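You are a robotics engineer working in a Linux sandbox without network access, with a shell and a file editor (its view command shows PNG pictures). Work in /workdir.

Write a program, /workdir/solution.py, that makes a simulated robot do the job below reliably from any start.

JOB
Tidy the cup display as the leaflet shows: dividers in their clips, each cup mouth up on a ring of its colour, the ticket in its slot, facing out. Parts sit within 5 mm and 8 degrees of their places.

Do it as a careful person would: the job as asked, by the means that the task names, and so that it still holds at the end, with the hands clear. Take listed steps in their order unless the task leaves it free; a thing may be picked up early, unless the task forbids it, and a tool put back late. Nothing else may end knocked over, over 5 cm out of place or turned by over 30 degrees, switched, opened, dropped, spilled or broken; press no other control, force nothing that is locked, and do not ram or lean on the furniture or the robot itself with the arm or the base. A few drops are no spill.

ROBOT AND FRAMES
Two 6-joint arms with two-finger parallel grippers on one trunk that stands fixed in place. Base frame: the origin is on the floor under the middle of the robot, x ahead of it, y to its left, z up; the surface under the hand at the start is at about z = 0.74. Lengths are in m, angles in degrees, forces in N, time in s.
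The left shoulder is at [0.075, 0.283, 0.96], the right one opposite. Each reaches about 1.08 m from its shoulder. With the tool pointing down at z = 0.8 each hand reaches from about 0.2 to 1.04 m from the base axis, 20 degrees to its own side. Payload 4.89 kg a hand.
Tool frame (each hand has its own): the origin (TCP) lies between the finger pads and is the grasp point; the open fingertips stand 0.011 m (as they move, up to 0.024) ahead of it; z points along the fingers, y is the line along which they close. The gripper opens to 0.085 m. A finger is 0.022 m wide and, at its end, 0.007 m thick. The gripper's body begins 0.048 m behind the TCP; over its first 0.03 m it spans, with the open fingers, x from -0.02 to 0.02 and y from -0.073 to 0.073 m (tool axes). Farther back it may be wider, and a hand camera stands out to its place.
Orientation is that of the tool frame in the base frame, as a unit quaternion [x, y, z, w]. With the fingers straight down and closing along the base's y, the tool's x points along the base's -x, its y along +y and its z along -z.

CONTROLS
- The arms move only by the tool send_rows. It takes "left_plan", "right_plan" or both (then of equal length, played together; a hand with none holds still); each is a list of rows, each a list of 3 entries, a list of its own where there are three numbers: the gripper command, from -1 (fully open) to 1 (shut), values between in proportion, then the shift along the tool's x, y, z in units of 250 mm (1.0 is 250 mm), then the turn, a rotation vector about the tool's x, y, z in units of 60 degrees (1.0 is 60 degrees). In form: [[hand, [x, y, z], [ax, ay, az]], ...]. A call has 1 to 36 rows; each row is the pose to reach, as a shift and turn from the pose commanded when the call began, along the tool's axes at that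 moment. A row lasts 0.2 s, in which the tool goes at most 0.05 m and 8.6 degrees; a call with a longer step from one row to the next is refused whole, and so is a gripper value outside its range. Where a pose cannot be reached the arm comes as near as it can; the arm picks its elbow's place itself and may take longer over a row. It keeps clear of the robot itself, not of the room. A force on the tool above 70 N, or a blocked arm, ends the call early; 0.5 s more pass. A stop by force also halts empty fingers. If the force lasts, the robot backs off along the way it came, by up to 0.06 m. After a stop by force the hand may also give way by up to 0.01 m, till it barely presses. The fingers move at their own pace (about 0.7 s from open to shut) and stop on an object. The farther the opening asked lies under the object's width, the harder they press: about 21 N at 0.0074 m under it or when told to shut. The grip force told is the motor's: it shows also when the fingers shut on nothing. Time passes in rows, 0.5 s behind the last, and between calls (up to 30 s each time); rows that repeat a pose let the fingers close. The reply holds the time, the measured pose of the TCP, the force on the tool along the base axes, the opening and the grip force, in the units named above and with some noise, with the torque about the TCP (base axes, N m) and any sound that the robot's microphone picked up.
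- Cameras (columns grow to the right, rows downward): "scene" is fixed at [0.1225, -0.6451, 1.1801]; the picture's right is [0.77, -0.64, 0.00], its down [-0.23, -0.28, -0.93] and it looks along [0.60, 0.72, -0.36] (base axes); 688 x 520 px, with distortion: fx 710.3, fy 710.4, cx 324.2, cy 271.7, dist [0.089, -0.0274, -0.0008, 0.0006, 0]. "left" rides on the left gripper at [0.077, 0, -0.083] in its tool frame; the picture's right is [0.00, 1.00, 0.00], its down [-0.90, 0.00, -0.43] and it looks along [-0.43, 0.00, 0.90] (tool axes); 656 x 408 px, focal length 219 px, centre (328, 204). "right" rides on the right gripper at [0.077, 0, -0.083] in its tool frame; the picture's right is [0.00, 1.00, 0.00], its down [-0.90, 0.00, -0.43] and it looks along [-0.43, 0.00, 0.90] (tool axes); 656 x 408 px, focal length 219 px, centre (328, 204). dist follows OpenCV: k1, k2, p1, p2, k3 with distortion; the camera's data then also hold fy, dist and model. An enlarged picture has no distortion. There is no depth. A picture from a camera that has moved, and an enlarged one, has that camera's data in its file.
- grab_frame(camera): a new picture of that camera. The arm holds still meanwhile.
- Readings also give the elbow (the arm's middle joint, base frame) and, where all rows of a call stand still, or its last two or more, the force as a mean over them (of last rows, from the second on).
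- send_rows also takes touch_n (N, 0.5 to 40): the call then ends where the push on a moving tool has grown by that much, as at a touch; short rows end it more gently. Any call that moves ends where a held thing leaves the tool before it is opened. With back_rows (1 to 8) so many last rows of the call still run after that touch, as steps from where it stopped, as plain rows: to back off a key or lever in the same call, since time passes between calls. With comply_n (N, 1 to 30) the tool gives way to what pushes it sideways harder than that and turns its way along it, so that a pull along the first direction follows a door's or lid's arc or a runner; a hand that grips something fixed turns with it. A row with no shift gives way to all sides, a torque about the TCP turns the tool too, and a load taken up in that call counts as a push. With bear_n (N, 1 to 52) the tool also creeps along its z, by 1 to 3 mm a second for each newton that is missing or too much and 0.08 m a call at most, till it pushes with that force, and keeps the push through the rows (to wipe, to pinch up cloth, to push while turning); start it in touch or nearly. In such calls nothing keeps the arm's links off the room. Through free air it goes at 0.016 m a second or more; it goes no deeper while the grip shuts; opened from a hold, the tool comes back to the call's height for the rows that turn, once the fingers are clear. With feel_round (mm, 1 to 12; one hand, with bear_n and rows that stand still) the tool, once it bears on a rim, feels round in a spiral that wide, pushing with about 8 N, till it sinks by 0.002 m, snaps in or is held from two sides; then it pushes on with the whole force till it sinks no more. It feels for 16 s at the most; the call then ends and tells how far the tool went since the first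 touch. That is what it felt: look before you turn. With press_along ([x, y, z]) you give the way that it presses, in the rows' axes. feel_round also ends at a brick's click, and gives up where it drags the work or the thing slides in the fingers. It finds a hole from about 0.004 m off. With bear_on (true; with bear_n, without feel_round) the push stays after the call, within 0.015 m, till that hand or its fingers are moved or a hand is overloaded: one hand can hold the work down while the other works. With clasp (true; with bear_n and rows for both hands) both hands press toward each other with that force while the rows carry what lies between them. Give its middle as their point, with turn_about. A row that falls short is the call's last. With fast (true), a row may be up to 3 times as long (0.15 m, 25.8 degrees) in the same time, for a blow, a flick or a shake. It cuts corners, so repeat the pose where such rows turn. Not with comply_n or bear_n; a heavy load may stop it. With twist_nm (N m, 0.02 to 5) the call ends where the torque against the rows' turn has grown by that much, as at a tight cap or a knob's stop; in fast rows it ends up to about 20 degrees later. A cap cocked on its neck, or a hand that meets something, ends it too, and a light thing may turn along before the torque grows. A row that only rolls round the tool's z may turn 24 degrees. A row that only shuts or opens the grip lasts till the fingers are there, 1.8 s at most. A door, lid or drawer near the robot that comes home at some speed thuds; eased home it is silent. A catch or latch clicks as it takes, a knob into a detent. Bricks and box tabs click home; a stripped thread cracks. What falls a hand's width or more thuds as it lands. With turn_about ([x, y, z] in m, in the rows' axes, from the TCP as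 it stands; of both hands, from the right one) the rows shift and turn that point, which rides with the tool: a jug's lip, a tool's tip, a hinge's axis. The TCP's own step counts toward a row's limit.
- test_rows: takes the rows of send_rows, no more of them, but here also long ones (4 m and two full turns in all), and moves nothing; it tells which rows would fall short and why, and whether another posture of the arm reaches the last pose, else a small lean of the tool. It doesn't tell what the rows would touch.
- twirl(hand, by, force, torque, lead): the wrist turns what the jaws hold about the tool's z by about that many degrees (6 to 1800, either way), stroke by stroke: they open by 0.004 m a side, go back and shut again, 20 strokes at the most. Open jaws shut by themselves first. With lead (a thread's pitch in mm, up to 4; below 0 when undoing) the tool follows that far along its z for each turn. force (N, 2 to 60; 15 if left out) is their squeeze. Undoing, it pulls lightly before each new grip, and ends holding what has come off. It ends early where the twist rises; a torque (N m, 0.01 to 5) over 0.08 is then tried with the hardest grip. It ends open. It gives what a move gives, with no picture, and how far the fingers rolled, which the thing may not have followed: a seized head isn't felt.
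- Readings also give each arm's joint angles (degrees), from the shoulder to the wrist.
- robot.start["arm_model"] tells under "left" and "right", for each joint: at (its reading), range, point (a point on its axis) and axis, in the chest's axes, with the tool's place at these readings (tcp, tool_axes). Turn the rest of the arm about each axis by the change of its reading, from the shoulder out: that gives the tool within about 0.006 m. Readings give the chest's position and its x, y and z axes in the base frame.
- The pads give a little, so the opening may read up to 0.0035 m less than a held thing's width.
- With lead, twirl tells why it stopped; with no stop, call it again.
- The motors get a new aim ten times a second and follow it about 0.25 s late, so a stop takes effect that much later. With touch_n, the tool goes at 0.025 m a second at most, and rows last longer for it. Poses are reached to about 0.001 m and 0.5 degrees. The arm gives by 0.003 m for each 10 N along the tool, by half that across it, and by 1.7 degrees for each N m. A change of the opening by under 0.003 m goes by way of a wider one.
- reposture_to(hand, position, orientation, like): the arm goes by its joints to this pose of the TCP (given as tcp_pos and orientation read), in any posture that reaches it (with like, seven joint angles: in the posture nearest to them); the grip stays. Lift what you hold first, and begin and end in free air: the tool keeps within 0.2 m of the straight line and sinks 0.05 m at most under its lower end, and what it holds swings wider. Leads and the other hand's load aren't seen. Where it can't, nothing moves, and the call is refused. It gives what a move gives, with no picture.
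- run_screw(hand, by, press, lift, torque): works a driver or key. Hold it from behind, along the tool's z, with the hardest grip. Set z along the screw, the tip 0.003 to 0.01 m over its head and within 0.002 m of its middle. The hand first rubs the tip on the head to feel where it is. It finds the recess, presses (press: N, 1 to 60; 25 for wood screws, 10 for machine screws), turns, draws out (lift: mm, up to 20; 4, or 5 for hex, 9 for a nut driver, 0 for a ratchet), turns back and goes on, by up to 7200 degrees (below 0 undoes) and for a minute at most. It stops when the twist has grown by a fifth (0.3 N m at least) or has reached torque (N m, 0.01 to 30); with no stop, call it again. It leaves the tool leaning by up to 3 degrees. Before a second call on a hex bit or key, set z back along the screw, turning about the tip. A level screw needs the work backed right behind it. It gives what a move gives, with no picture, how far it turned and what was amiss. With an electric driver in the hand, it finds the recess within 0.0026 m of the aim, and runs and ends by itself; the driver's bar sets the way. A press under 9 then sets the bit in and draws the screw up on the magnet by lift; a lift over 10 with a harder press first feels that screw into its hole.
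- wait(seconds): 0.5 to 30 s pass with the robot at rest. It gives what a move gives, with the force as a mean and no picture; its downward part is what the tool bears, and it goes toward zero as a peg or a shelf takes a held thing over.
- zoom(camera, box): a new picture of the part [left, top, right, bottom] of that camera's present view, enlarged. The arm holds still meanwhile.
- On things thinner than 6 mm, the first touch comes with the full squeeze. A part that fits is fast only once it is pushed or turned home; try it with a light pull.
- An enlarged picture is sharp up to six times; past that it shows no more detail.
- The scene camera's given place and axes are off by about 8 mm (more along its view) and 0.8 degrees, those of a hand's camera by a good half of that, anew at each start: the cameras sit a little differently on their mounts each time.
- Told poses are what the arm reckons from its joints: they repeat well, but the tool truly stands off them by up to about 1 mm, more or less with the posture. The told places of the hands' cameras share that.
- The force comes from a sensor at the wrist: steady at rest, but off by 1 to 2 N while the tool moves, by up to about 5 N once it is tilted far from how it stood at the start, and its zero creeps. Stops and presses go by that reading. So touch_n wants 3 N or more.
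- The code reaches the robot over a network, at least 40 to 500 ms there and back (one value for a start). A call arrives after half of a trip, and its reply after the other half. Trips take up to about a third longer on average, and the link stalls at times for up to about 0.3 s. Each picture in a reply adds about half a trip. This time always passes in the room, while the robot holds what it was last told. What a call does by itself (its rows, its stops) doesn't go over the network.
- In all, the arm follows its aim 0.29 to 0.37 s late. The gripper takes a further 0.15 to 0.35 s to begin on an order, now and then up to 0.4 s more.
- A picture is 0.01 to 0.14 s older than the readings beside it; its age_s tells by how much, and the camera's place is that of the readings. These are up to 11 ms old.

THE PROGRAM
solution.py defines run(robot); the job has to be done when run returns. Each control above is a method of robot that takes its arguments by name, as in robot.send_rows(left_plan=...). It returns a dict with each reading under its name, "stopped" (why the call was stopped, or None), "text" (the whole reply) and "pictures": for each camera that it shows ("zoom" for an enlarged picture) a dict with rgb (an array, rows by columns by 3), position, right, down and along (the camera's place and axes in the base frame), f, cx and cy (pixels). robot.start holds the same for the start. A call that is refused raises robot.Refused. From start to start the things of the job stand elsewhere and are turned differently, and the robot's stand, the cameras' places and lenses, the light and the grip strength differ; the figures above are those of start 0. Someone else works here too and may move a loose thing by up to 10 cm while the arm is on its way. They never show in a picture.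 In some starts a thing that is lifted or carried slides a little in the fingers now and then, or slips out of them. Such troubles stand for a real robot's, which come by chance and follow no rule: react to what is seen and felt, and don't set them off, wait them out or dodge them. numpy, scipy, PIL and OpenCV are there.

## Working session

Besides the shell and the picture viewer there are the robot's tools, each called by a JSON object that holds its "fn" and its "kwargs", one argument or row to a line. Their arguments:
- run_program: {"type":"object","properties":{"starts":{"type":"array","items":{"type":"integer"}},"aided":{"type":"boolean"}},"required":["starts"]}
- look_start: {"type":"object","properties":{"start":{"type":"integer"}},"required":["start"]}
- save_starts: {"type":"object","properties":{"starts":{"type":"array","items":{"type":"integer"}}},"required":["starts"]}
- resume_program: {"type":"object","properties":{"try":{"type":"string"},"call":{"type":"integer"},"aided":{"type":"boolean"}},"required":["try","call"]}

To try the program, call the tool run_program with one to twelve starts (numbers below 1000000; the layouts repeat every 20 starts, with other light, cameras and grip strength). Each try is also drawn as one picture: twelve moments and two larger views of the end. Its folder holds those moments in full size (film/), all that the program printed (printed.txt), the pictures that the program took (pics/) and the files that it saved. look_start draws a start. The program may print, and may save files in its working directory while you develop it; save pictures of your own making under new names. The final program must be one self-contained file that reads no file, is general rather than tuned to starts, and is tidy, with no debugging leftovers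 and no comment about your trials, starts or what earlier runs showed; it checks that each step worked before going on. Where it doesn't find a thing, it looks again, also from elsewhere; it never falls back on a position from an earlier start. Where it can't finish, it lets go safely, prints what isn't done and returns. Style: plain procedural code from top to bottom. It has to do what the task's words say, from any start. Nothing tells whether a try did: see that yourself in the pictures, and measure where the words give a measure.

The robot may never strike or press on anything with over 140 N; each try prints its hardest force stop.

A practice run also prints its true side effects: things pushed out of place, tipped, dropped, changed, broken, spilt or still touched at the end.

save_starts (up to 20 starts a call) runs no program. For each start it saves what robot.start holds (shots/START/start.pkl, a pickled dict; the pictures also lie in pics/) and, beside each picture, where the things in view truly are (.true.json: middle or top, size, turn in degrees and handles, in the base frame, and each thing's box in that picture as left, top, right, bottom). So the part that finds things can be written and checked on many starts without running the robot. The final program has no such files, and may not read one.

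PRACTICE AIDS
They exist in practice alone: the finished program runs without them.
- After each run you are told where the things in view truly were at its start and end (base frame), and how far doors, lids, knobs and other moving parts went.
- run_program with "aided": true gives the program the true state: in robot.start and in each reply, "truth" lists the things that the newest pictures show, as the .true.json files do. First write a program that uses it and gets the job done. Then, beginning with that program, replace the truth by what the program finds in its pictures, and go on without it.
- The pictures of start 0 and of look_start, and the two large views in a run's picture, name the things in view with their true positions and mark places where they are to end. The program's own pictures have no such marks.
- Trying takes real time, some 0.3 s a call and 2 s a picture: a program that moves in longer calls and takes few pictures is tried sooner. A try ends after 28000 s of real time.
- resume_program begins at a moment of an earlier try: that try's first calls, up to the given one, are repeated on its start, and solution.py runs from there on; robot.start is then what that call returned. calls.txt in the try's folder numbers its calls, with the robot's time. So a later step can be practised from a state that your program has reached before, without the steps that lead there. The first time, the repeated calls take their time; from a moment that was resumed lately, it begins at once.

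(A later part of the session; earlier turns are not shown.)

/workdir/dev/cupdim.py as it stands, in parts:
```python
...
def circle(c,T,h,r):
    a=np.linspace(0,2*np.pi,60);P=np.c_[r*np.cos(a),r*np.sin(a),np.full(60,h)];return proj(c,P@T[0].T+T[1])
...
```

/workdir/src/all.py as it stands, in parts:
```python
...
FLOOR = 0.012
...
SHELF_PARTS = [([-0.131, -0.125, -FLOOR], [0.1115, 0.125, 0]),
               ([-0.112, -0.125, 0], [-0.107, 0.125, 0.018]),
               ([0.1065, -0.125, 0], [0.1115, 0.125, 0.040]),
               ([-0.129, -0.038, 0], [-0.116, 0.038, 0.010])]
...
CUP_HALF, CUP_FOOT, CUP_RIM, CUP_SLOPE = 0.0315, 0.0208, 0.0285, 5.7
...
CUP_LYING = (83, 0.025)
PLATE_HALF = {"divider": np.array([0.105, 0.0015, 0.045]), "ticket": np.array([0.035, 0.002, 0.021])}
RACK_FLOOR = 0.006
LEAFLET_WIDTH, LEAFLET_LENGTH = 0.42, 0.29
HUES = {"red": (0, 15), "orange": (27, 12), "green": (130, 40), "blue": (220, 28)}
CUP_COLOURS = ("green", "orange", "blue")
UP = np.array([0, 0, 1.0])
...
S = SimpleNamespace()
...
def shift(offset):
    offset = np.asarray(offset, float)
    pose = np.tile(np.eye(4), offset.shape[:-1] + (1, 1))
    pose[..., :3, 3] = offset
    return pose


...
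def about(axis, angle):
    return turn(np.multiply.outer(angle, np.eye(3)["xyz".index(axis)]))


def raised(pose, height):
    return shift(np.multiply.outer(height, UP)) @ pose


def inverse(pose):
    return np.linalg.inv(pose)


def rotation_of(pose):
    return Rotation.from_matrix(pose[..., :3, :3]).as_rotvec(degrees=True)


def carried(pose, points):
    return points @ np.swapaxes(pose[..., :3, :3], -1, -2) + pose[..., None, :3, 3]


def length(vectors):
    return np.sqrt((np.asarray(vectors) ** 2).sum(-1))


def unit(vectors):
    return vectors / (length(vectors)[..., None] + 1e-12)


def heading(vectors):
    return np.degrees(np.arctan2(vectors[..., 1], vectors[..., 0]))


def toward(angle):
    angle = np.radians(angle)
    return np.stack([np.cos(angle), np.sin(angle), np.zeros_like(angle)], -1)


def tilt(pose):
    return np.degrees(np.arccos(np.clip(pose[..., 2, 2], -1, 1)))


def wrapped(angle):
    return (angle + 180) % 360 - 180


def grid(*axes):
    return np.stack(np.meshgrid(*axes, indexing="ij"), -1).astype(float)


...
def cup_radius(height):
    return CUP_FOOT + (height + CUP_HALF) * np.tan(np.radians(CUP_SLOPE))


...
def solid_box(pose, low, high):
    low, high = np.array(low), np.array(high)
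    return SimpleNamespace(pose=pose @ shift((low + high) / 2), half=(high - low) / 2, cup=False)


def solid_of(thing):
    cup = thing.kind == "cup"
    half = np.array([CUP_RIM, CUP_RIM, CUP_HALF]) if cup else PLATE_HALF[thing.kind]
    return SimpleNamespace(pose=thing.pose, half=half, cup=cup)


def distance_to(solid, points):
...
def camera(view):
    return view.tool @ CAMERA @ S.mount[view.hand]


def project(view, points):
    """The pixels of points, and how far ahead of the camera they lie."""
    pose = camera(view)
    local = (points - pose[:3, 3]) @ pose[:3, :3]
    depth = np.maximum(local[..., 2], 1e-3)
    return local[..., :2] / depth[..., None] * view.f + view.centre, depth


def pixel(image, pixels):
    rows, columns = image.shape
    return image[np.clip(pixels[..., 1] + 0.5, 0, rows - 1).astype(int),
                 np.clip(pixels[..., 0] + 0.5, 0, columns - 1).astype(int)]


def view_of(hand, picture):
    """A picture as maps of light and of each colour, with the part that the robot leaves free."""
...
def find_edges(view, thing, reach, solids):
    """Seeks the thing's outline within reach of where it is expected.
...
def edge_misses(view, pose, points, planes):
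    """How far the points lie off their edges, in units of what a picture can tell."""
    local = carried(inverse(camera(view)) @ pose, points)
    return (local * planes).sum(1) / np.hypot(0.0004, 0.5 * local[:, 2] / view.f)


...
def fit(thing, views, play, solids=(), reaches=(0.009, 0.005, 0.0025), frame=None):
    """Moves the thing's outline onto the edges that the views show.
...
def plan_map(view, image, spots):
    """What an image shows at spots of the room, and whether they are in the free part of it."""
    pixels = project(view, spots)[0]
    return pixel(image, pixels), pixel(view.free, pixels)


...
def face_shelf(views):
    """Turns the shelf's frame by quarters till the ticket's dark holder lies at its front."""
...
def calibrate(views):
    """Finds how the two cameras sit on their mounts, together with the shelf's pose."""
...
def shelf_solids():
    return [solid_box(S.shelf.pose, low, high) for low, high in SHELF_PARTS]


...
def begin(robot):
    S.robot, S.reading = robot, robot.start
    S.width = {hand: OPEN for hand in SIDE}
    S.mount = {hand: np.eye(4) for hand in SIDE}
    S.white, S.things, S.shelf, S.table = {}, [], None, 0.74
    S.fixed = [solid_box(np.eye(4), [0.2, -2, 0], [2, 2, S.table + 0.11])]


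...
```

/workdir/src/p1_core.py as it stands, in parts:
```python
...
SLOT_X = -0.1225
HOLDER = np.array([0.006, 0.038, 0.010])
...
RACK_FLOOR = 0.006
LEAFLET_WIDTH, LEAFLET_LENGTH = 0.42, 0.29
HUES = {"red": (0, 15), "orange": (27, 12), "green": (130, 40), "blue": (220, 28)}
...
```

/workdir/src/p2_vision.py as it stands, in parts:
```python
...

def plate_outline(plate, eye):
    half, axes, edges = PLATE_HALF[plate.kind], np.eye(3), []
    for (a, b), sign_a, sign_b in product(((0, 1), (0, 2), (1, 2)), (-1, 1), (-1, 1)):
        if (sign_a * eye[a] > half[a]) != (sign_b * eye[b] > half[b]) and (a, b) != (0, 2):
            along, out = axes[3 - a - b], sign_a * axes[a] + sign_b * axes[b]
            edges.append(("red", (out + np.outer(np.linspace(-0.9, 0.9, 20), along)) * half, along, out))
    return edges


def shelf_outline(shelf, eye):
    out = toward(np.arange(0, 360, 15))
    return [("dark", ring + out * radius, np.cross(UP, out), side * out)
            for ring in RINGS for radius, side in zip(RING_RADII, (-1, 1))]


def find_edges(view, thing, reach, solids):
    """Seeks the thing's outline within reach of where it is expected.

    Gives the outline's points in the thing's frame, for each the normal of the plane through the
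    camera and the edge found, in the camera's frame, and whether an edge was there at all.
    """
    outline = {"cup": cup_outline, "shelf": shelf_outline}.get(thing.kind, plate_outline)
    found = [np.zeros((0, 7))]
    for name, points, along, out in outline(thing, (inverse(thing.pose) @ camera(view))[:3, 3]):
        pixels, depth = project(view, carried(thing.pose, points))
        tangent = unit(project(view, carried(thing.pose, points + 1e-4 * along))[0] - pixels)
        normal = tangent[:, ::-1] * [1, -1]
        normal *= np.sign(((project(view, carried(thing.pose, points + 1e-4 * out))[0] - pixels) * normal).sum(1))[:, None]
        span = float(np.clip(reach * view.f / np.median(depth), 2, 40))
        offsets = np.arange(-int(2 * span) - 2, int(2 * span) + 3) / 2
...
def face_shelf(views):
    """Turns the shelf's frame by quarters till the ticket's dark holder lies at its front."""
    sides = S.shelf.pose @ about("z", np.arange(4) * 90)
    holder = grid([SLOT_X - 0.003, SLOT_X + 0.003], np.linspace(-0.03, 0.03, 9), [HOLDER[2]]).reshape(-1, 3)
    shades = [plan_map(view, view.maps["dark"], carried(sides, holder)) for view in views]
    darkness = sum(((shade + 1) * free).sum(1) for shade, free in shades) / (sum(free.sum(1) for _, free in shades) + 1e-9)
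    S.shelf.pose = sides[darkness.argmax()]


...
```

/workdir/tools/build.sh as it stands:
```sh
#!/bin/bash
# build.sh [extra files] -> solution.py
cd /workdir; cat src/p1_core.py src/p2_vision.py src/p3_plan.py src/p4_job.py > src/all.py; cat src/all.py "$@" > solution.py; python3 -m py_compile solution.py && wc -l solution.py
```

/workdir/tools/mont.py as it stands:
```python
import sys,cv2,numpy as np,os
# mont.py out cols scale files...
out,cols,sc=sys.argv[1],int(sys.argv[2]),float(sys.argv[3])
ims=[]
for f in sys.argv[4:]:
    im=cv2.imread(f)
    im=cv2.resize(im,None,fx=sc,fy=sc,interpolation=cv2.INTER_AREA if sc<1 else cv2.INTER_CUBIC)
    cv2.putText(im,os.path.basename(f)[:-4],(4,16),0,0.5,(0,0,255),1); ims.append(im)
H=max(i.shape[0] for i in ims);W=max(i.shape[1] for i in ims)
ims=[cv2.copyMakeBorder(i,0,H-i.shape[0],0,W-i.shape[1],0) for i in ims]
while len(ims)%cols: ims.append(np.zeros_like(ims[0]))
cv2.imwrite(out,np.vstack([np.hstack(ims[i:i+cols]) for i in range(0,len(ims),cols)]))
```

```bash
cd /workdir; cat >> src/p2_vision.py <<'E'


# ---------------------------------------------------------------- finding the leaflet

def find_leaflet(views):
    """The leaning plane behind the shelf on which the pictures of all views agree, as a solid."""
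    prints = [cv2.GaussianBlur(view.maps["light"], (0, 0), 2) - cv2.GaussianBlur(view.maps["light"], (0, 0), 6) for view in views]
    x, y = S.shelf.pose[:2, 3]
    sheet = grid([0], np.arange(-0.42, 0.42, 0.005), np.arange(0.08, LEAFLET_LENGTH, 0.005))[0]

    def frame(values):
        return shift([values[0] / 100, y, S.table]) @ about("z", values[1]) @ about("y", values[2])

    def agreement(values):
        shades, free = np.array([plan_map(view, image, carried(frame(values), sheet)) for view, image in zip(views, prints)]).swapaxes(0, 1)
        shades = np.clip(shades, -0.05, 0.05) * free
        columns = (shades.sum(0) ** 2 - (shades ** 2).sum(0)).sum(1) / ((free.sum(0) ** 2).sum(1) + 50)
        return np.convolve(columns, np.ones(round(LEAFLET_WIDTH / 0.005)), "same")

    foot = max(np.arange(x * 100 + 10, x * 100 + 40, 0.7), key=lambda foot: agreement([foot, 0, 23]).max())
    simplex = np.array([foot, 0, 23]) + np.vstack([np.zeros(3), np.diag([0.5, 2, 2])])
    values = minimize(lambda trial: -agreement(trial).max(), simplex[0], method="Nelder-Mead",
                      options={"initial_simplex": simplex, "maxfev": 60}).x
    middle = sheet[agreement(values).argmax(), 0, 1]
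    return frame(values) @ shift([0, middle, 0]), agreement(values).max()


# ---------------------------------------------------------------- finding the dividers and the ticket

def search_plates(kind, views):
    """Thin red plates of this kind that stand in the rack, the best first."""
    cell, half = 0.002, PLATE_HALF[kind]
    top = S.table + RACK_FLOOR + 2 * half[2]
    spots = grid(np.arange(0.3, 1.05, cell), np.arange(-0.7, 0.7, cell), [top - 0.006, top + 0.008])
    shown, free = np.array([plan_map(view, cv2.dilate(view.shows["red"], np.ones((3, 3))), spots) for view in views]).swapaxes(0, 1)
    red = np.float32((shown * free).sum(0) / (free.sum(0) + 0.3)) ** 3 * (free.sum(0) > 1)
    reach = int(half[0] / cell) + 10
    offsets = grid(np.arange(-reach, reach + 1), np.arange(-reach, reach + 1), [0])[:, :, 0] * cell
    yaws, scores = np.arange(-90, 90, 3), []
    for yaw in yaws:
        along, across = abs(offsets @ toward(yaw)), abs(offsets @ toward(yaw + 90))
        line = (along < half[0]) & (across < 0.0015)
        flanks = (along < half[0]) & (abs(across - 0.011) < 0.0015)
        ends = (abs(along - half[0] - 0.01) < 0.007) & (across < 0.0015)
        kernel = line / line.sum() - flanks / flanks.sum() - 0.5 * ends / ends.sum()
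        scores.append(cv2.filter2D(red[..., 0], -1, kernel) - cv2.filter2D(red[..., 1], -1, line / line.sum()))
    best, best_yaw, plates = np.max(scores, axis=0), yaws[np.argmax(scores, axis=0)], []
    while best.max() > 0.2 and len(plates) < 4:
        index = np.unravel_index(best.argmax(), best.shape)
        pose = shift([*spots[index][0, :2], top - half[2]]) @ about("z", best_yaw[index])
        plates.append(fit_plate(SimpleNamespace(kind=kind, pose=pose, score=best.max()), views))
        local = abs(carried(inverse(pose), spots[:, :, 0]))
        best[(local[..., 0] < 2 * half[0]) & (local[..., 1] < 0.025)] = 0
    return plates


def rack_under(plate):
    half = PLATE_HALF[plate.kind]
    foot = shift([*plate.pose[:2, 3], S.table]) @ about("z", heading(plate.pose[:3, 0]))
    return solid_box(foot, [-half[0] - 0.008, -0.008, 0], [half[0] + 0.008, 0.008, 0.026])


def fit_plate(plate, views):
    return fit(plate, views, [0.01, 0.01, 0.002, 1, 1, 3], [rack_under(plate)])


# ---------------------------------------------------------------- finding the cups

def resting_poses(floor):
    """A cup upright, upside down, and lying every way round, over the origin."""
    lying = raised(about("z", np.arange(0, 360, 20)) @ about("y", CUP_LYING[0]), CUP_LYING[1])
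    return raised(np.concatenate([raised(about("y", [0, 180]), CUP_HALF), lying]), floor)


def cup_likeness(colour, poses, views):
    """How well cups at the poses explain the colour: 1 if it is all over their walls and nowhere beside."""
    out = toward(np.arange(0, 360, 36))
    wall = np.vstack([out * cup_radius(z) + z * UP for z in (-0.019, 0.002, 0.022)])
    normals = np.vstack([out] * 3)
    halo = wall + 0.007 * normals
    ends = np.vstack([out[::2] * 0.65 * cup_radius(z) + z * UP for z in (-0.034, 0.034)])
    points = carried(poses, np.vstack([wall, halo, ends]))
    sums = np.zeros((2, 2, len(poses)))
    for view in views:
        eye = np.einsum("ni,nij->nj", camera(view)[:3, 3] - poses[:, :3, 3], poses[:, :3, :3])
        facing = unit(eye) @ (normals - 0.1 * UP).T
        weights = np.c_[np.maximum(facing, 0), 0.5 * (abs(facing) < 0.4), unit(eye)[:, 2:] * np.sign(ends[:, 2]) > -0.1]
        pixels = project(view, points)[0]
        others = sum(view.shows[name] for name in HUES if name != colour)
        weights = weights * pixel(view.free & (others < 0.5), pixels) * (0.3 / length(eye))[:, None] ** 2
        shown = pixel(view.shows[colour], pixels) * weights
        for part, columns in enumerate((slice(len(wall)), slice(len(wall), None))):
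            sums[part] += shown[:, columns].sum(1), weights[:, columns].sum(1)
    return sums[0, 0] / (sums[0, 1] + 3) - sums[1, 0] / (sums[1, 1] + 3)


def floor_under(spots):
    local = carried(inverse(S.shelf.pose), np.asarray(spots))
    low, high = SHELF_PARTS[0]
    return S.table + FLOOR * ((local[..., :2] > low[:2]) & (local[..., :2] < high[:2])).all(-1)


def fit_cup(cup, views, obstacles=(), **options):
    """Fits a cup that rests as it did before."""
    upright = abs(cup.pose[2, 2]) > 0.95
    return fit(cup, views, [0.01, 0.01, 0, 0, 0, 0 if upright else 15], obstacles, **options)


def settle_cup(cup, views, obstacles):
    """Fits a cup in any pose, and takes it as at rest on its floor if it very nearly is."""
    cup = fit_cup(cup, views, obstacles, reaches=(0.012, 0.008))
    free = fit(cup, views, [0.01, 0.01, 0.005, 10, 10, 10], obstacles)
    x, y, z = free.pose[:3, 3]
    rests = resting_poses(floor_under([[x, y, z]])[0])[:3]
    rests = shift([x, y, 0]) @ about("z", heading(free.pose[:3, 2])) @ rests
    rest = rests[abs(tilt(rests) - tilt(free.pose)).argmin()]
    if abs(tilt(rest) - tilt(free.pose)) > 7 or abs(rest[2, 3] - z) > 0.004:
        return free
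    free.pose = rest
    return fit_cup(free, views, obstacles, reaches=(0.004, 0.0025))


def search_cups(colour, views, count, known):
    """Up to count cups of this colour besides the known things."""
    spots = grid(np.arange(0.25, 1.12, 0.009), np.arange(-0.6, 0.7, 0.009), [S.table + 0.022]).reshape(-1, 3)
    blobs = [cv2.dilate(cv2.erode(view.shows[colour], np.ones((3, 3))), np.ones((9, 9))) for view in views]
    shown, free = np.array([plan_map(view, blob, spots) for view, blob in zip(views, blobs)]).swapaxes(0, 1)
    spots = spots[(shown * free).sum(0) > 0.25 * free.sum(0) + 0.3]
    poses = (shift(np.c_[spots[:, :2], floor_under(spots)])[:, None] @ resting_poses(0)).reshape(-1, 4, 4)
    scores = np.concatenate([cup_likeness(colour, poses[first:first + 4000], views) for first in range(0, len(poses) + 1, 4000)])
    cups = []
    obstacles = shelf_solids() + [solid_of(thing) for thing in known]
    for thing in known:
        scores[distance_to(solid_of(thing), poses[:, :3, 3]) < 0.012] = 0
    while len(cups) < count and scores.max(initial=0) > 0.25:
        near = length(poses[:, :3, 3] - poses[scores.argmax(), :3, 3]) < 0.04
        rivals = [scores.argmax(), (scores * near * (poses[:, :3, 2] @ poses[scores.argmax(), :3, 2] < 0.3)).argmax()]
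        fits = [settle_cup(SimpleNamespace(kind="cup", colour=colour, pose=poses[index]), views, obstacles) for index in rivals]
        cup = max(fits, key=lambda cup: cup.seen)
        cup.score, cup.rival = scores.max(), min(c.seen for c in fits)
        scores[near] = 0
        if cup.seen > 0.45 and all(length(cup.pose[:3, 3] - other.pose[:3, 3]) > 0.03 for other in cups):
            cups.append(cup)
    return cups
E
tools/build.sh
cat > dev/off.py <<'E'
import sys,pickle,json,time,glob
sys.path.insert(0,'/workdir/src')
import all as A
from all import *
np.set_printoptions(precision=3,suppress=True,linewidth=190)
def load(run,upto=None,mounts=False):
    L=pickle.load(open(f'/workdir/runs/{run}/log.pkl','rb'))[:upto]
    begin(SimpleNamespace(start=L[0]['reading']));V=[]
    for e in L:
        S.reading=e['reading'];v=view_of(e['hand'],dict(e['pic'],rgb=cv2.imdecode(e['png'],1)));v.e=e;v.stage=e['stage'];V.append(v)
    if mounts:S.mount=L[-1]['mount']
    return V
def truths(V):
    return list({(t['name'],tuple(t['centre'])):t for v in V for t in v.e['truth'] or []}.values())
def calibrated(run):
    V=load(run);near=[v for v in V if v.stage=='shelf']
    S.shelf=next(s for s in map(search_shelf,near) if s);calibrate(near);face_shelf(near)
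    return [v for v in V if v.stage]
def draw(v,things,solids=(),scale=1):
    im=cv2.imdecode(v.e['png'],1)[:,:,::-1].copy();im=cv2.resize(im,None,fx=scale,fy=scale,interpolation=cv2.INTER_CUBIC)
    for t in things:
        pts,pl,there=find_edges(v,t,0.0025,solids);ok=there&(abs(edge_misses(v,t.pose,pts,pl))<2)
        for uv,o in zip(project(v,carried(t.pose,pts))[0],ok):cv2.circle(im,tuple(((uv+.5)*scale).astype(int).tolist()),1,(0,255,255) if o else (255,0,255),-1)
    return im
E
cat > dev/t_find.py <<'E'
from off import *
for run in sys.argv[2:]:
    V=calibrated(run);T=truths(V);print('==',run,round(S.table,4))
    def near(name,p):return min([t for t in T if name in t['name']],key=lambda t:length(p-t['centre']))
    if 'l' in sys.argv[1]:
        t0=time.time();F,sc=find_leaflet(V);t=near('display leaflet',F[:3,3]);print(' leaflet',F[:3,3],(F[:3,3]-t['centre'])[:2]*1000,round(heading(F[:3,1]),1),t['yaw']+180,round(tilt(F),1),round(sc*1e3,1),round(time.time()-t0,1))
    if 'p' in sys.argv[1]:
      for k in('divider','ticket'):
        t0=time.time()
        for p in search_plates(k,V):print(' ',k,(p.pose[:3,3]-near(k,p.pose[:3,3])['centre'])*1000,rotation_of(p.pose).round(1),'score %.2f seen %.2f/%d'%(p.score,p.seen,p.expected),round(time.time()-t0,1))
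    if 'c' in sys.argv[1]:
      for c in CUP_COLOURS:
        t0=time.time()
        for p in search_cups(c,V,5,[]):
            t=near(c,p.pose[:3,3]);print(' ',c,((p.pose[:3,3]-t['centre'])*1000).round(1),'tilt %.0f/%d'%(tilt(p.pose),t['tilt']),'yaw %.1f'%(wrapped(heading(p.pose[:3,2])+90-t['yaw'])*(t['tilt']>20)),'score %.2f seen %.2f/%d rival %.2f'%(p.score,p.seen,p.expected,p.rival),round(time.time()-t0,1))
E
cd dev; python3 t_find.py lpc 008_start18 008_start19
```

```text
877 solution.py
== 008_start18 0.7404
 leaflet [0.922 0.086 0.74 ] [-100.609    3.779] 89.1 89.0 30.4 76.8 0.9
  divider [ 0.231 -0.836  0.571] [-0.2 -0.  -0.1] score 0.59 seen 0.89/441 2.4
  divider [-0.199 -0.373  1.143] [ 0.   0.1 -0.2] score 0.22 seen 0.93/454 2.4
  ticket [-0.492 -1.273 -0.852] [-1.1 -0.4  0.5] score 0.43 seen 0.55/419 2.3
  ticket [  -2.977 -218.781  -11.206] [-6.1 -3.  74.3] score 0.32 seen 0.53/265 2.3
  green [-0.4 -1.3  0.4] tilt 83/83 yaw 0.0 score 0.69 seen 0.74/515 rival 0.24 2.5
  green [-0.3 -0.8  0.4] tilt 83/83 yaw -0.6 score 0.64 seen 0.87/195 rival 0.37 2.5
  green [-0.3 -0.3  0.9] tilt 0/0 yaw 0.0 score 0.35 seen 0.86/738 rival 0.39 2.5
  orange [ 0.3 -0.4  0.4] tilt 83/83 yaw 0.3 score 0.78 seen 0.93/476 rival 0.56 4.8
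  orange [-0.1 -0.6  0.4] tilt 83/83 yaw -0.2 score 0.73 seen 0.82/644 rival 0.57 4.8
  orange [-0.5 -0.4  0.9] tilt 0/0 yaw -0.0 score 0.63 seen 0.94/445 rival 0.57 4.8
  blue [-0.4 -0.9  0.4] tilt 83/83 yaw 0.0 score 0.76 seen 0.84/319 rival 0.59 2.4
  blue [ 0.  -0.8  0.4] tilt 83/83 yaw 0.2 score 0.71 seen 0.80/318 rival 0.53 2.4
  blue [-0.1 -0.8  0.9] tilt 0/0 yaw -0.0 score 0.51 seen 0.84/559 rival 0.34 2.4
== 008_start19 0.7403
 leaflet [ 0.812 -0.018  0.74 ] [-100.543   -0.596] 91.5 91.0 30.4 73.2 0.9
  divider [ 0.759  0.258 -0.691] [ 0.1 -0.2  0.1] score 0.63 seen 0.81/384 2.2
  divider [0.511 0.406 0.179] [-0.1  0.  -0.1] score 0.20 seen 0.96/432 2.2
  ticket [0.751 0.266 8.291] [-1.6 -0.2 -0.2] score 0.26 seen 0.46/444 2.1
  ticket [  -0.076 -246.828   -8.982] [-3.1  1.  78.3] score 0.23 seen 0.34/220 2.2
  green [-7.1  1.   1.3] tilt 107/83 yaw 175.3 score 0.59 seen 0.64/282 rival 0.23 2.5
  green [-0.2  1.   0.3] tilt 83/83 yaw 0.8 score 0.59 seen 0.64/560 rival 0.53 2.5
  green [-0.2  0.8  0.8] tilt 0/0 yaw 0.0 score 0.46 seen 0.86/772 rival 0.48 2.5
  orange [0.2 0.9 0.3] tilt 83/83 yaw 0.8 score 0.80 seen 0.90/392 rival 0.63 4.2
  orange [0.5 1.  0.3] tilt 83/83 yaw 0.1 score 0.71 seen 0.73/552 rival 0.55 4.2
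  orange [0.  0.3 0.8] tilt 0/0 yaw -0.0 score 0.65 seen 0.87/454 rival 0.50 4.2
  blue [0.  0.6 0.3] tilt 83/83 yaw 1.0 score 0.74 seen 0.84/283 rival 0.45 3.4
  blue [-0.7  0.   0.3] tilt 83/83 yaw 0.2 score 0.68 seen 0.82/551 rival 0.53 3.4
  blue [0.2 0.8 0.8] tilt 0/0 yaw 0.0 score 0.50 seen 0.80/734 rival 0.39 3.4
```

```bash
cd /workdir; python3 - <<'E'
s=open('src/p2_vision.py').read()
s=s.replace("red = np.float32((shown * free).sum(0) / (free.sum(0) + 0.3)) ** 3 * (free.sum(0) > 1)","red = np.float32((1 - 0.5 * (1 - shown) * free).prod(0) * (free.sum(0) > 1))")
s=s.replace("[foot, 0, 23]","[foot, 0, 30]")
a=s.index("        rivals = [scores");b=s.index("        cup = max(fits")
s=s[:a]+'''        best = poses[scores.argmax()]
        askew = poses[(scores * near * (abs(poses[:, :3, 2] @ best[:3, 2]) < 0.6)).argmax()]
        flipped = poses[(scores * near * (poses[:, :3, 2] @ best[:3, 2] < -0.85)).argmax()]
        fits = [settle_cup(SimpleNamespace(kind="cup", colour=colour, pose=pose), views, obstacles) for pose in (best, askew, flipped)]
'''+s[b:]
s=s.replace("cup.score, cup.rival = scores.max(), min(c.seen for c in fits)","cup.score, cup.rival = scores.max(), sorted(c.seen * (c.pose[:3,2]@cup.pose[:3,2]<0.9) for c in fits)[-1]")
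open('src/p2_vision.py','w').write(s)
E
sed -i 's/0.42, 0.29/0.42, 0.31/' src/p1_core.py; tools/build.sh; cd dev; (python3 t_find.py lpc 008_start19 008_start4 008_start5 008_start13 > /tmp/o1 &  python3 t_find.py lpc 008_start10 008_start16 008_start1 007_start7 >/tmp/o2; wait); cat /tmp/o1 /tmp/o2 | awk '/green|orange|blue/{ if ($0 ~ /seen 0.[89]/ && $0 ~ /rival 0.[0-5]/) {n++; next} } {print} END{print n, "good"}'
```

```text
879 solution.py
== 008_start19 0.7403
 leaflet [ 0.812 -0.018  0.74 ] [-100.749   -0.597] 91.5 91.0 30.5 72.5 0.9
  divider [ 0.759  0.258 -0.691] [ 0.1 -0.2  0.1] score 0.77 seen 0.81/384 2.2
  divider [0.511 0.406 0.179] [-0.1  0.  -0.1] score 0.38 seen 0.96/432 2.2
  ticket [0.715 0.275 9.325] [-1.8 -0.1 -0.1] score 0.59 seen 0.49/455 2.2
  ticket [  -5.18  -136.951   -3.411] [ -2.2   2.1 -90.8] score 0.30 seen 0.36/304 2.2
  green [0.5 0.7 0.3] tilt 83/83 yaw 0.3 score 0.59 seen 0.87/365 rival 0.64 3.3
  green [-0.2  1.   0.3] tilt 83/83 yaw 0.8 score 0.59 seen 0.64/560 rival 0.53 3.3
  orange [0.2 0.9 0.3] tilt 83/83 yaw 0.8 score 0.80 seen 0.90/392 rival 0.63 6.0
  orange [0.5 1.  0.3] tilt 83/83 yaw 0.1 score 0.71 seen 0.73/552 rival 0.55 6.0
== 008_start4 0.7393
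 leaflet [ 0.914 -0.008  0.739] [-100.107    5.134] 89.6 90.0 30.2 76.9 0.9
  divider [ 0.262  0.906 -1.237] [-0.2  0.1 -0. ] score 0.81 seen 0.88/416 2.2
  divider [-0.039  1.233 -0.679] [-0.1  0.2 -0.1] score 0.48 seen 0.94/431 2.2
  ticket [0.248 0.75  0.999] [-1.7  0.6 -0.2] score 0.72 seen 0.43/434 1.9
  green [-0.9  0.8 -0.7] tilt 83/83 yaw -0.4 score 0.51 seen 0.70/714 rival 0.53 3.4
  green [-0.4  1.3 -0.2] tilt 0/0 yaw -0.0 score 0.45 seen 0.74/565 rival 0.55 3.4
== 008_start5 0.7402
 leaflet [0.834 0.074 0.74 ] [-99.529   4.092] 89.8 90.0 29.8 72.9 0.9
  divider [0.309 0.117 0.348] [-0.3  0.  -0.1] score 0.77 seen 0.82/367 2.1
  divider [-0.071  0.445  1.166] [-0.1 -0.   0. ] score 0.35 seen 0.86/404 2.1
  ticket [-0.289  0.232  2.031] [-1.   1.2 -0.1] score 0.65 seen 0.39/424 1.9
  green [ 0.6 -0.3  0.2] tilt 83/83 yaw -0.6 score 0.78 seen 0.79/369 rival 0.57 4.0
  green [-0.7 -0.3  0.2] tilt 83/83 yaw -1.5 score 0.59 seen 0.70/511 rival 0.53 4.0
  green [-0.1  0.6  0.7] tilt 0/0 yaw -0.0 score 0.51 seen 0.79/525 rival 0.46 4.0
== 008_start13 0.7398
 leaflet [0.832 0.073 0.74 ] [-102.061    3.094] 89.8 90.0 30.6 79.2 1.0
  divider [-0.155 -0.193  0.015] [-0.4  0.1 -0. ] score 0.79 seen 0.89/388 2.4
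  divider [-0.446  0.132  0.402] [-0.2  0.1 -0. ] score 0.40 seen 0.96/403 2.4
  ticket [-0.587 -0.58  -0.078] [-1.9 -0.1  0.4] score 0.73 seen 0.54/422 2.0
  green [-1.3 -1.3 -0.2] tilt 83/83 yaw -0.7 score 0.47 seen 0.69/598 rival 0.51 2.6
== 008_start10 0.7401
 leaflet [ 0.823 -0.004  0.74 ] [-101.035   -0.299] 90.6 90.0 30.5 73.1 1.0
  divider [ 0.345 -0.165 -0.273] [-0.2 -0.1  0. ] score 0.76 seen 0.83/379 2.3
  divider [0.037 0.081 0.072] [-0.1  0.  -0.1] score 0.32 seen 0.96/406 2.3
  ticket [-0.141  0.038  7.179] [-1.5  0.5  0. ] score 0.68 seen 0.40/435 2.1
  green [ 0.1 -0.5  0.1] tilt 83/83 yaw -0.6 score 0.60 seen 0.89/337 rival 0.63 4.2
  blue [0.1 0.1 0.1] tilt 83/83 yaw 0.1 score 0.74 seen 0.76/423 rival 0.59 4.2
== 008_start16 0.7401
 leaflet [0.87  0.046 0.74 ] [-99.835   4.284] 89.1 89.0 30.2 66.2 1.0
  divider [ 0.153 -0.854 -0.296] [-0.5  0.2 -0.2] score 0.55 seen 0.85/382 2.2
  divider [-0.007 -0.169  0.785] [-0.2  0.  -0.1] score 0.31 seen 0.90/369 2.2
  ticket [ 0.215 -0.551 -1.444] [0.8 0.1 0.1] score 0.77 seen 0.56/420 1.9
  green [ 0.1 -0.2  0.1] tilt 83/83 yaw 0.2 score 0.70 seen 0.76/394 rival 0.50 2.5
  blue [ 0.  -0.3  0.1] tilt 83/83 yaw 0.4 score 0.72 seen 0.78/536 rival 0.53 3.4
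== 008_start1 0.7404
 leaflet [ 0.833 -0.08   0.74 ] [-101.149    0.029] 90.1 90.0 30.6 77.6 1.0
  divider [ 0.085 -0.878  0.251] [-0.5 -0.1 -0.2] score 0.76 seen 0.85/380 2.3
  divider [-0.127 -0.355  0.703] [ 0.1 -0.1 -0. ] score 0.50 seen 0.94/395 2.3
  ticket [-0.366 -0.843  0.882] [-2.3  0.1 -0.6] score 0.70 seen 0.48/362 2.1
  green [-0.3 -0.8  0.4] tilt 83/83 yaw -0.1 score 0.59 seen 0.85/363 rival 0.64 4.0
== 007_start7 0.7405
 leaflet [0.826 0.144 0.741] [-99.524   2.192] 90.3 90.0 30.5 76.8 0.7
  divider [ 1.982  0.553 -0.252] [ 0.1  0.4 -0.4] score 0.62 seen 0.80/420 2.0
  divider [1.559 0.403 0.019] [-0.1  0.2 -0.1] score 0.26 seen 0.90/498 2.0
  ticket [ 2.338  0.254 -1.391] [ 0.6 -0.1 -0.2] score 0.48 seen 0.37/436 2.0
  ticket [  -3.803 -162.669   -0.51 ] [  0.4  -1.1 -90.3] score 0.32 seen 0.41/269 2.0
  green [ 0.3 -0.3  0.5] tilt 83/83 yaw -0.5 score 0.53 seen 0.73/560 rival 0.56 2.6
  orange [ 0.2 -0.   0.5] tilt 83/83 yaw -0.3 score 0.70 seen 0.81/498 rival 0.65 6.8
54 good
```

```bash
cd /workdir; python3 - <<'E'
s=open('src/p2_vision.py').read()
a=s.index("def plate_outline");b=s.index("def shelf_outline")
s=s[:a]+'''def box_outline(box, eye):
    name, half = ("dark", HOLDER) if box.kind == "holder" else ("red", PLATE_HALF[box.kind])
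    axes, edges = np.eye(3), []
    for (a, b), sign_a, sign_b in product(((0, 1), (0, 2), (1, 2)), (-1, 1), (-1, 1)):
        if (sign_a * eye[a] > half[a]) != (sign_b * eye[b] > half[b]):
            along, out = axes[3 - a - b], sign_a * axes[a] + sign_b * axes[b]
            shares = np.linspace(-0.85, 0.85, int(np.clip(along @ half * 800, 2, 20)))
            edges.append((name, (out + np.outer(shares, along)) * half, along, out))
    return edges


'''+s[b:]
s=s.replace("plate_outline)","box_outline)").replace("[HOLDER[2]]","[2 * HOLDER[2]]")
s=s.replace("while best.max() > 0.2 and","while best.max() > 0.12 and")
s=s.replace("cup = max(fits, key=lambda cup: cup.seen)","cup = max(fits, key=lambda cup: cup.seen + cup_likeness(colour, cup.pose[None], views)[0])")
s=s.replace("        cup.score, cup.rival = scores.max(), sorted(c.seen * (c.pose[:3,2]@cup.pose[:3,2]<0.9) for c in fits)[-1]\n","")
open('src/p2_vision.py','w').write(s)
E
sed -i 's/^HOLDER = .*/HOLDER = np.array([0.006, 0.038, 0.005])/' src/p1_core.py; tools/build.sh; cd dev; cat > t_holder.py <<'E'
from off import *
for run in ['008_start18','008_start19','008_start13','008_start4','008_start10']:
    V=[v for v in calibrated(run) if v.stage=='shelf']
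    h=SimpleNamespace(kind='holder',pose=S.shelf.pose@shift([SLOT_X,0,0.005]))
    f=fit(h,V,[0.002,0.002,0,0,0,0],reaches=(0.002,0.002));acc={}
    for v in V:
        p,pl,th=find_edges(v,h,0.002,shelf_solids()[1:3]);m=(carried(inverse(camera(v))@h.pose,p)*pl).sum(1)
        n=pl@(inverse(camera(v))@h.pose)[:3,:3];out=np.sign(p)*(abs(p)>HOLDER*0.99)
        for o,x,nn,t in zip(out,m,n,th):
            if t:acc.setdefault(tuple(o.astype(int).tolist()),[]).append(-x*np.sign(nn@o)*1000)
    print(run,((inverse(S.shelf.pose)@f.pose)[:3,3]*1000).round(2),round(f.seen,2),{k:round(float(np.median(a)),1) for k,a in sorted(acc.items()) if len(a)>8})
E
python3 t_holder.py; cd ..; python3 tools/mont.py view/a.png 2 1.2 runs/004_start0/pics/031_zoom.png runs/004_start0/pics/044_zoom.png runs/005_start0/pics/062_zoom.png runs/005_start0/pics/070_right.png
```

```text
880 solution.py
008_start18 [-122.51   -0.11    5.  ] 0.71 {(-1, -1, 0): -0.0, (-1, 0, 1): -0.6, (-1, 1, 0): 0.4, (0, -1, -1): 0.8, (0, -1, 1): 0.4, (0, 1, -1): 1.2, (0, 1, 1): 0.4, (1, 0, -1): -0.3, (1, 0, 1): -1.5, (1, 1, 0): -0.2}
008_start19 [-122.4    -0.27    5.  ] 0.66 {(-1, -1, 0): 0.5, (-1, 0, 1): -0.7, (-1, 1, 0): 1.3, (0, -1, 1): 0.6, (0, 1, 1): 0.5, (1, -1, 0): 0.8, (1, 0, -1): 0.1, (1, 1, 0): 0.1}
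008_start13 [-121.65    0.15    5.  ] 0.6 {(-1, 0, -1): -0.7, (-1, 0, 1): -0.9, (0, -1, -1): 0.9, (0, 1, 1): 0.3, (1, -1, 0): -0.2, (1, 0, -1): 0.5, (1, 0, 1): -1.7}
008_start4 [-122.48   -0.04    5.  ] 0.75 {(-1, -1, 0): 0.1, (-1, 0, -1): -0.1, (-1, 0, 1): -0.7, (-1, 1, 0): 0.8, (0, -1, -1): 0.8, (0, -1, 1): 0.5, (0, 1, -1): 0.9, (0, 1, 1): 0.6, (1, 0, -1): -0.4, (1, 0, 1): -1.6}
008_start10 [-122.49   -0.6     5.  ] 0.65 {(-1, -1, 0): 0.4, (-1, 0, 1): -0.3, (-1, 1, 0): 0.0, (0, -1, -1): 1.0, (0, -1, 1): 0.6, (0, 1, 1): 0.6, (1, 0, -1): -0.4, (1, 1, 0): -0.4}
```

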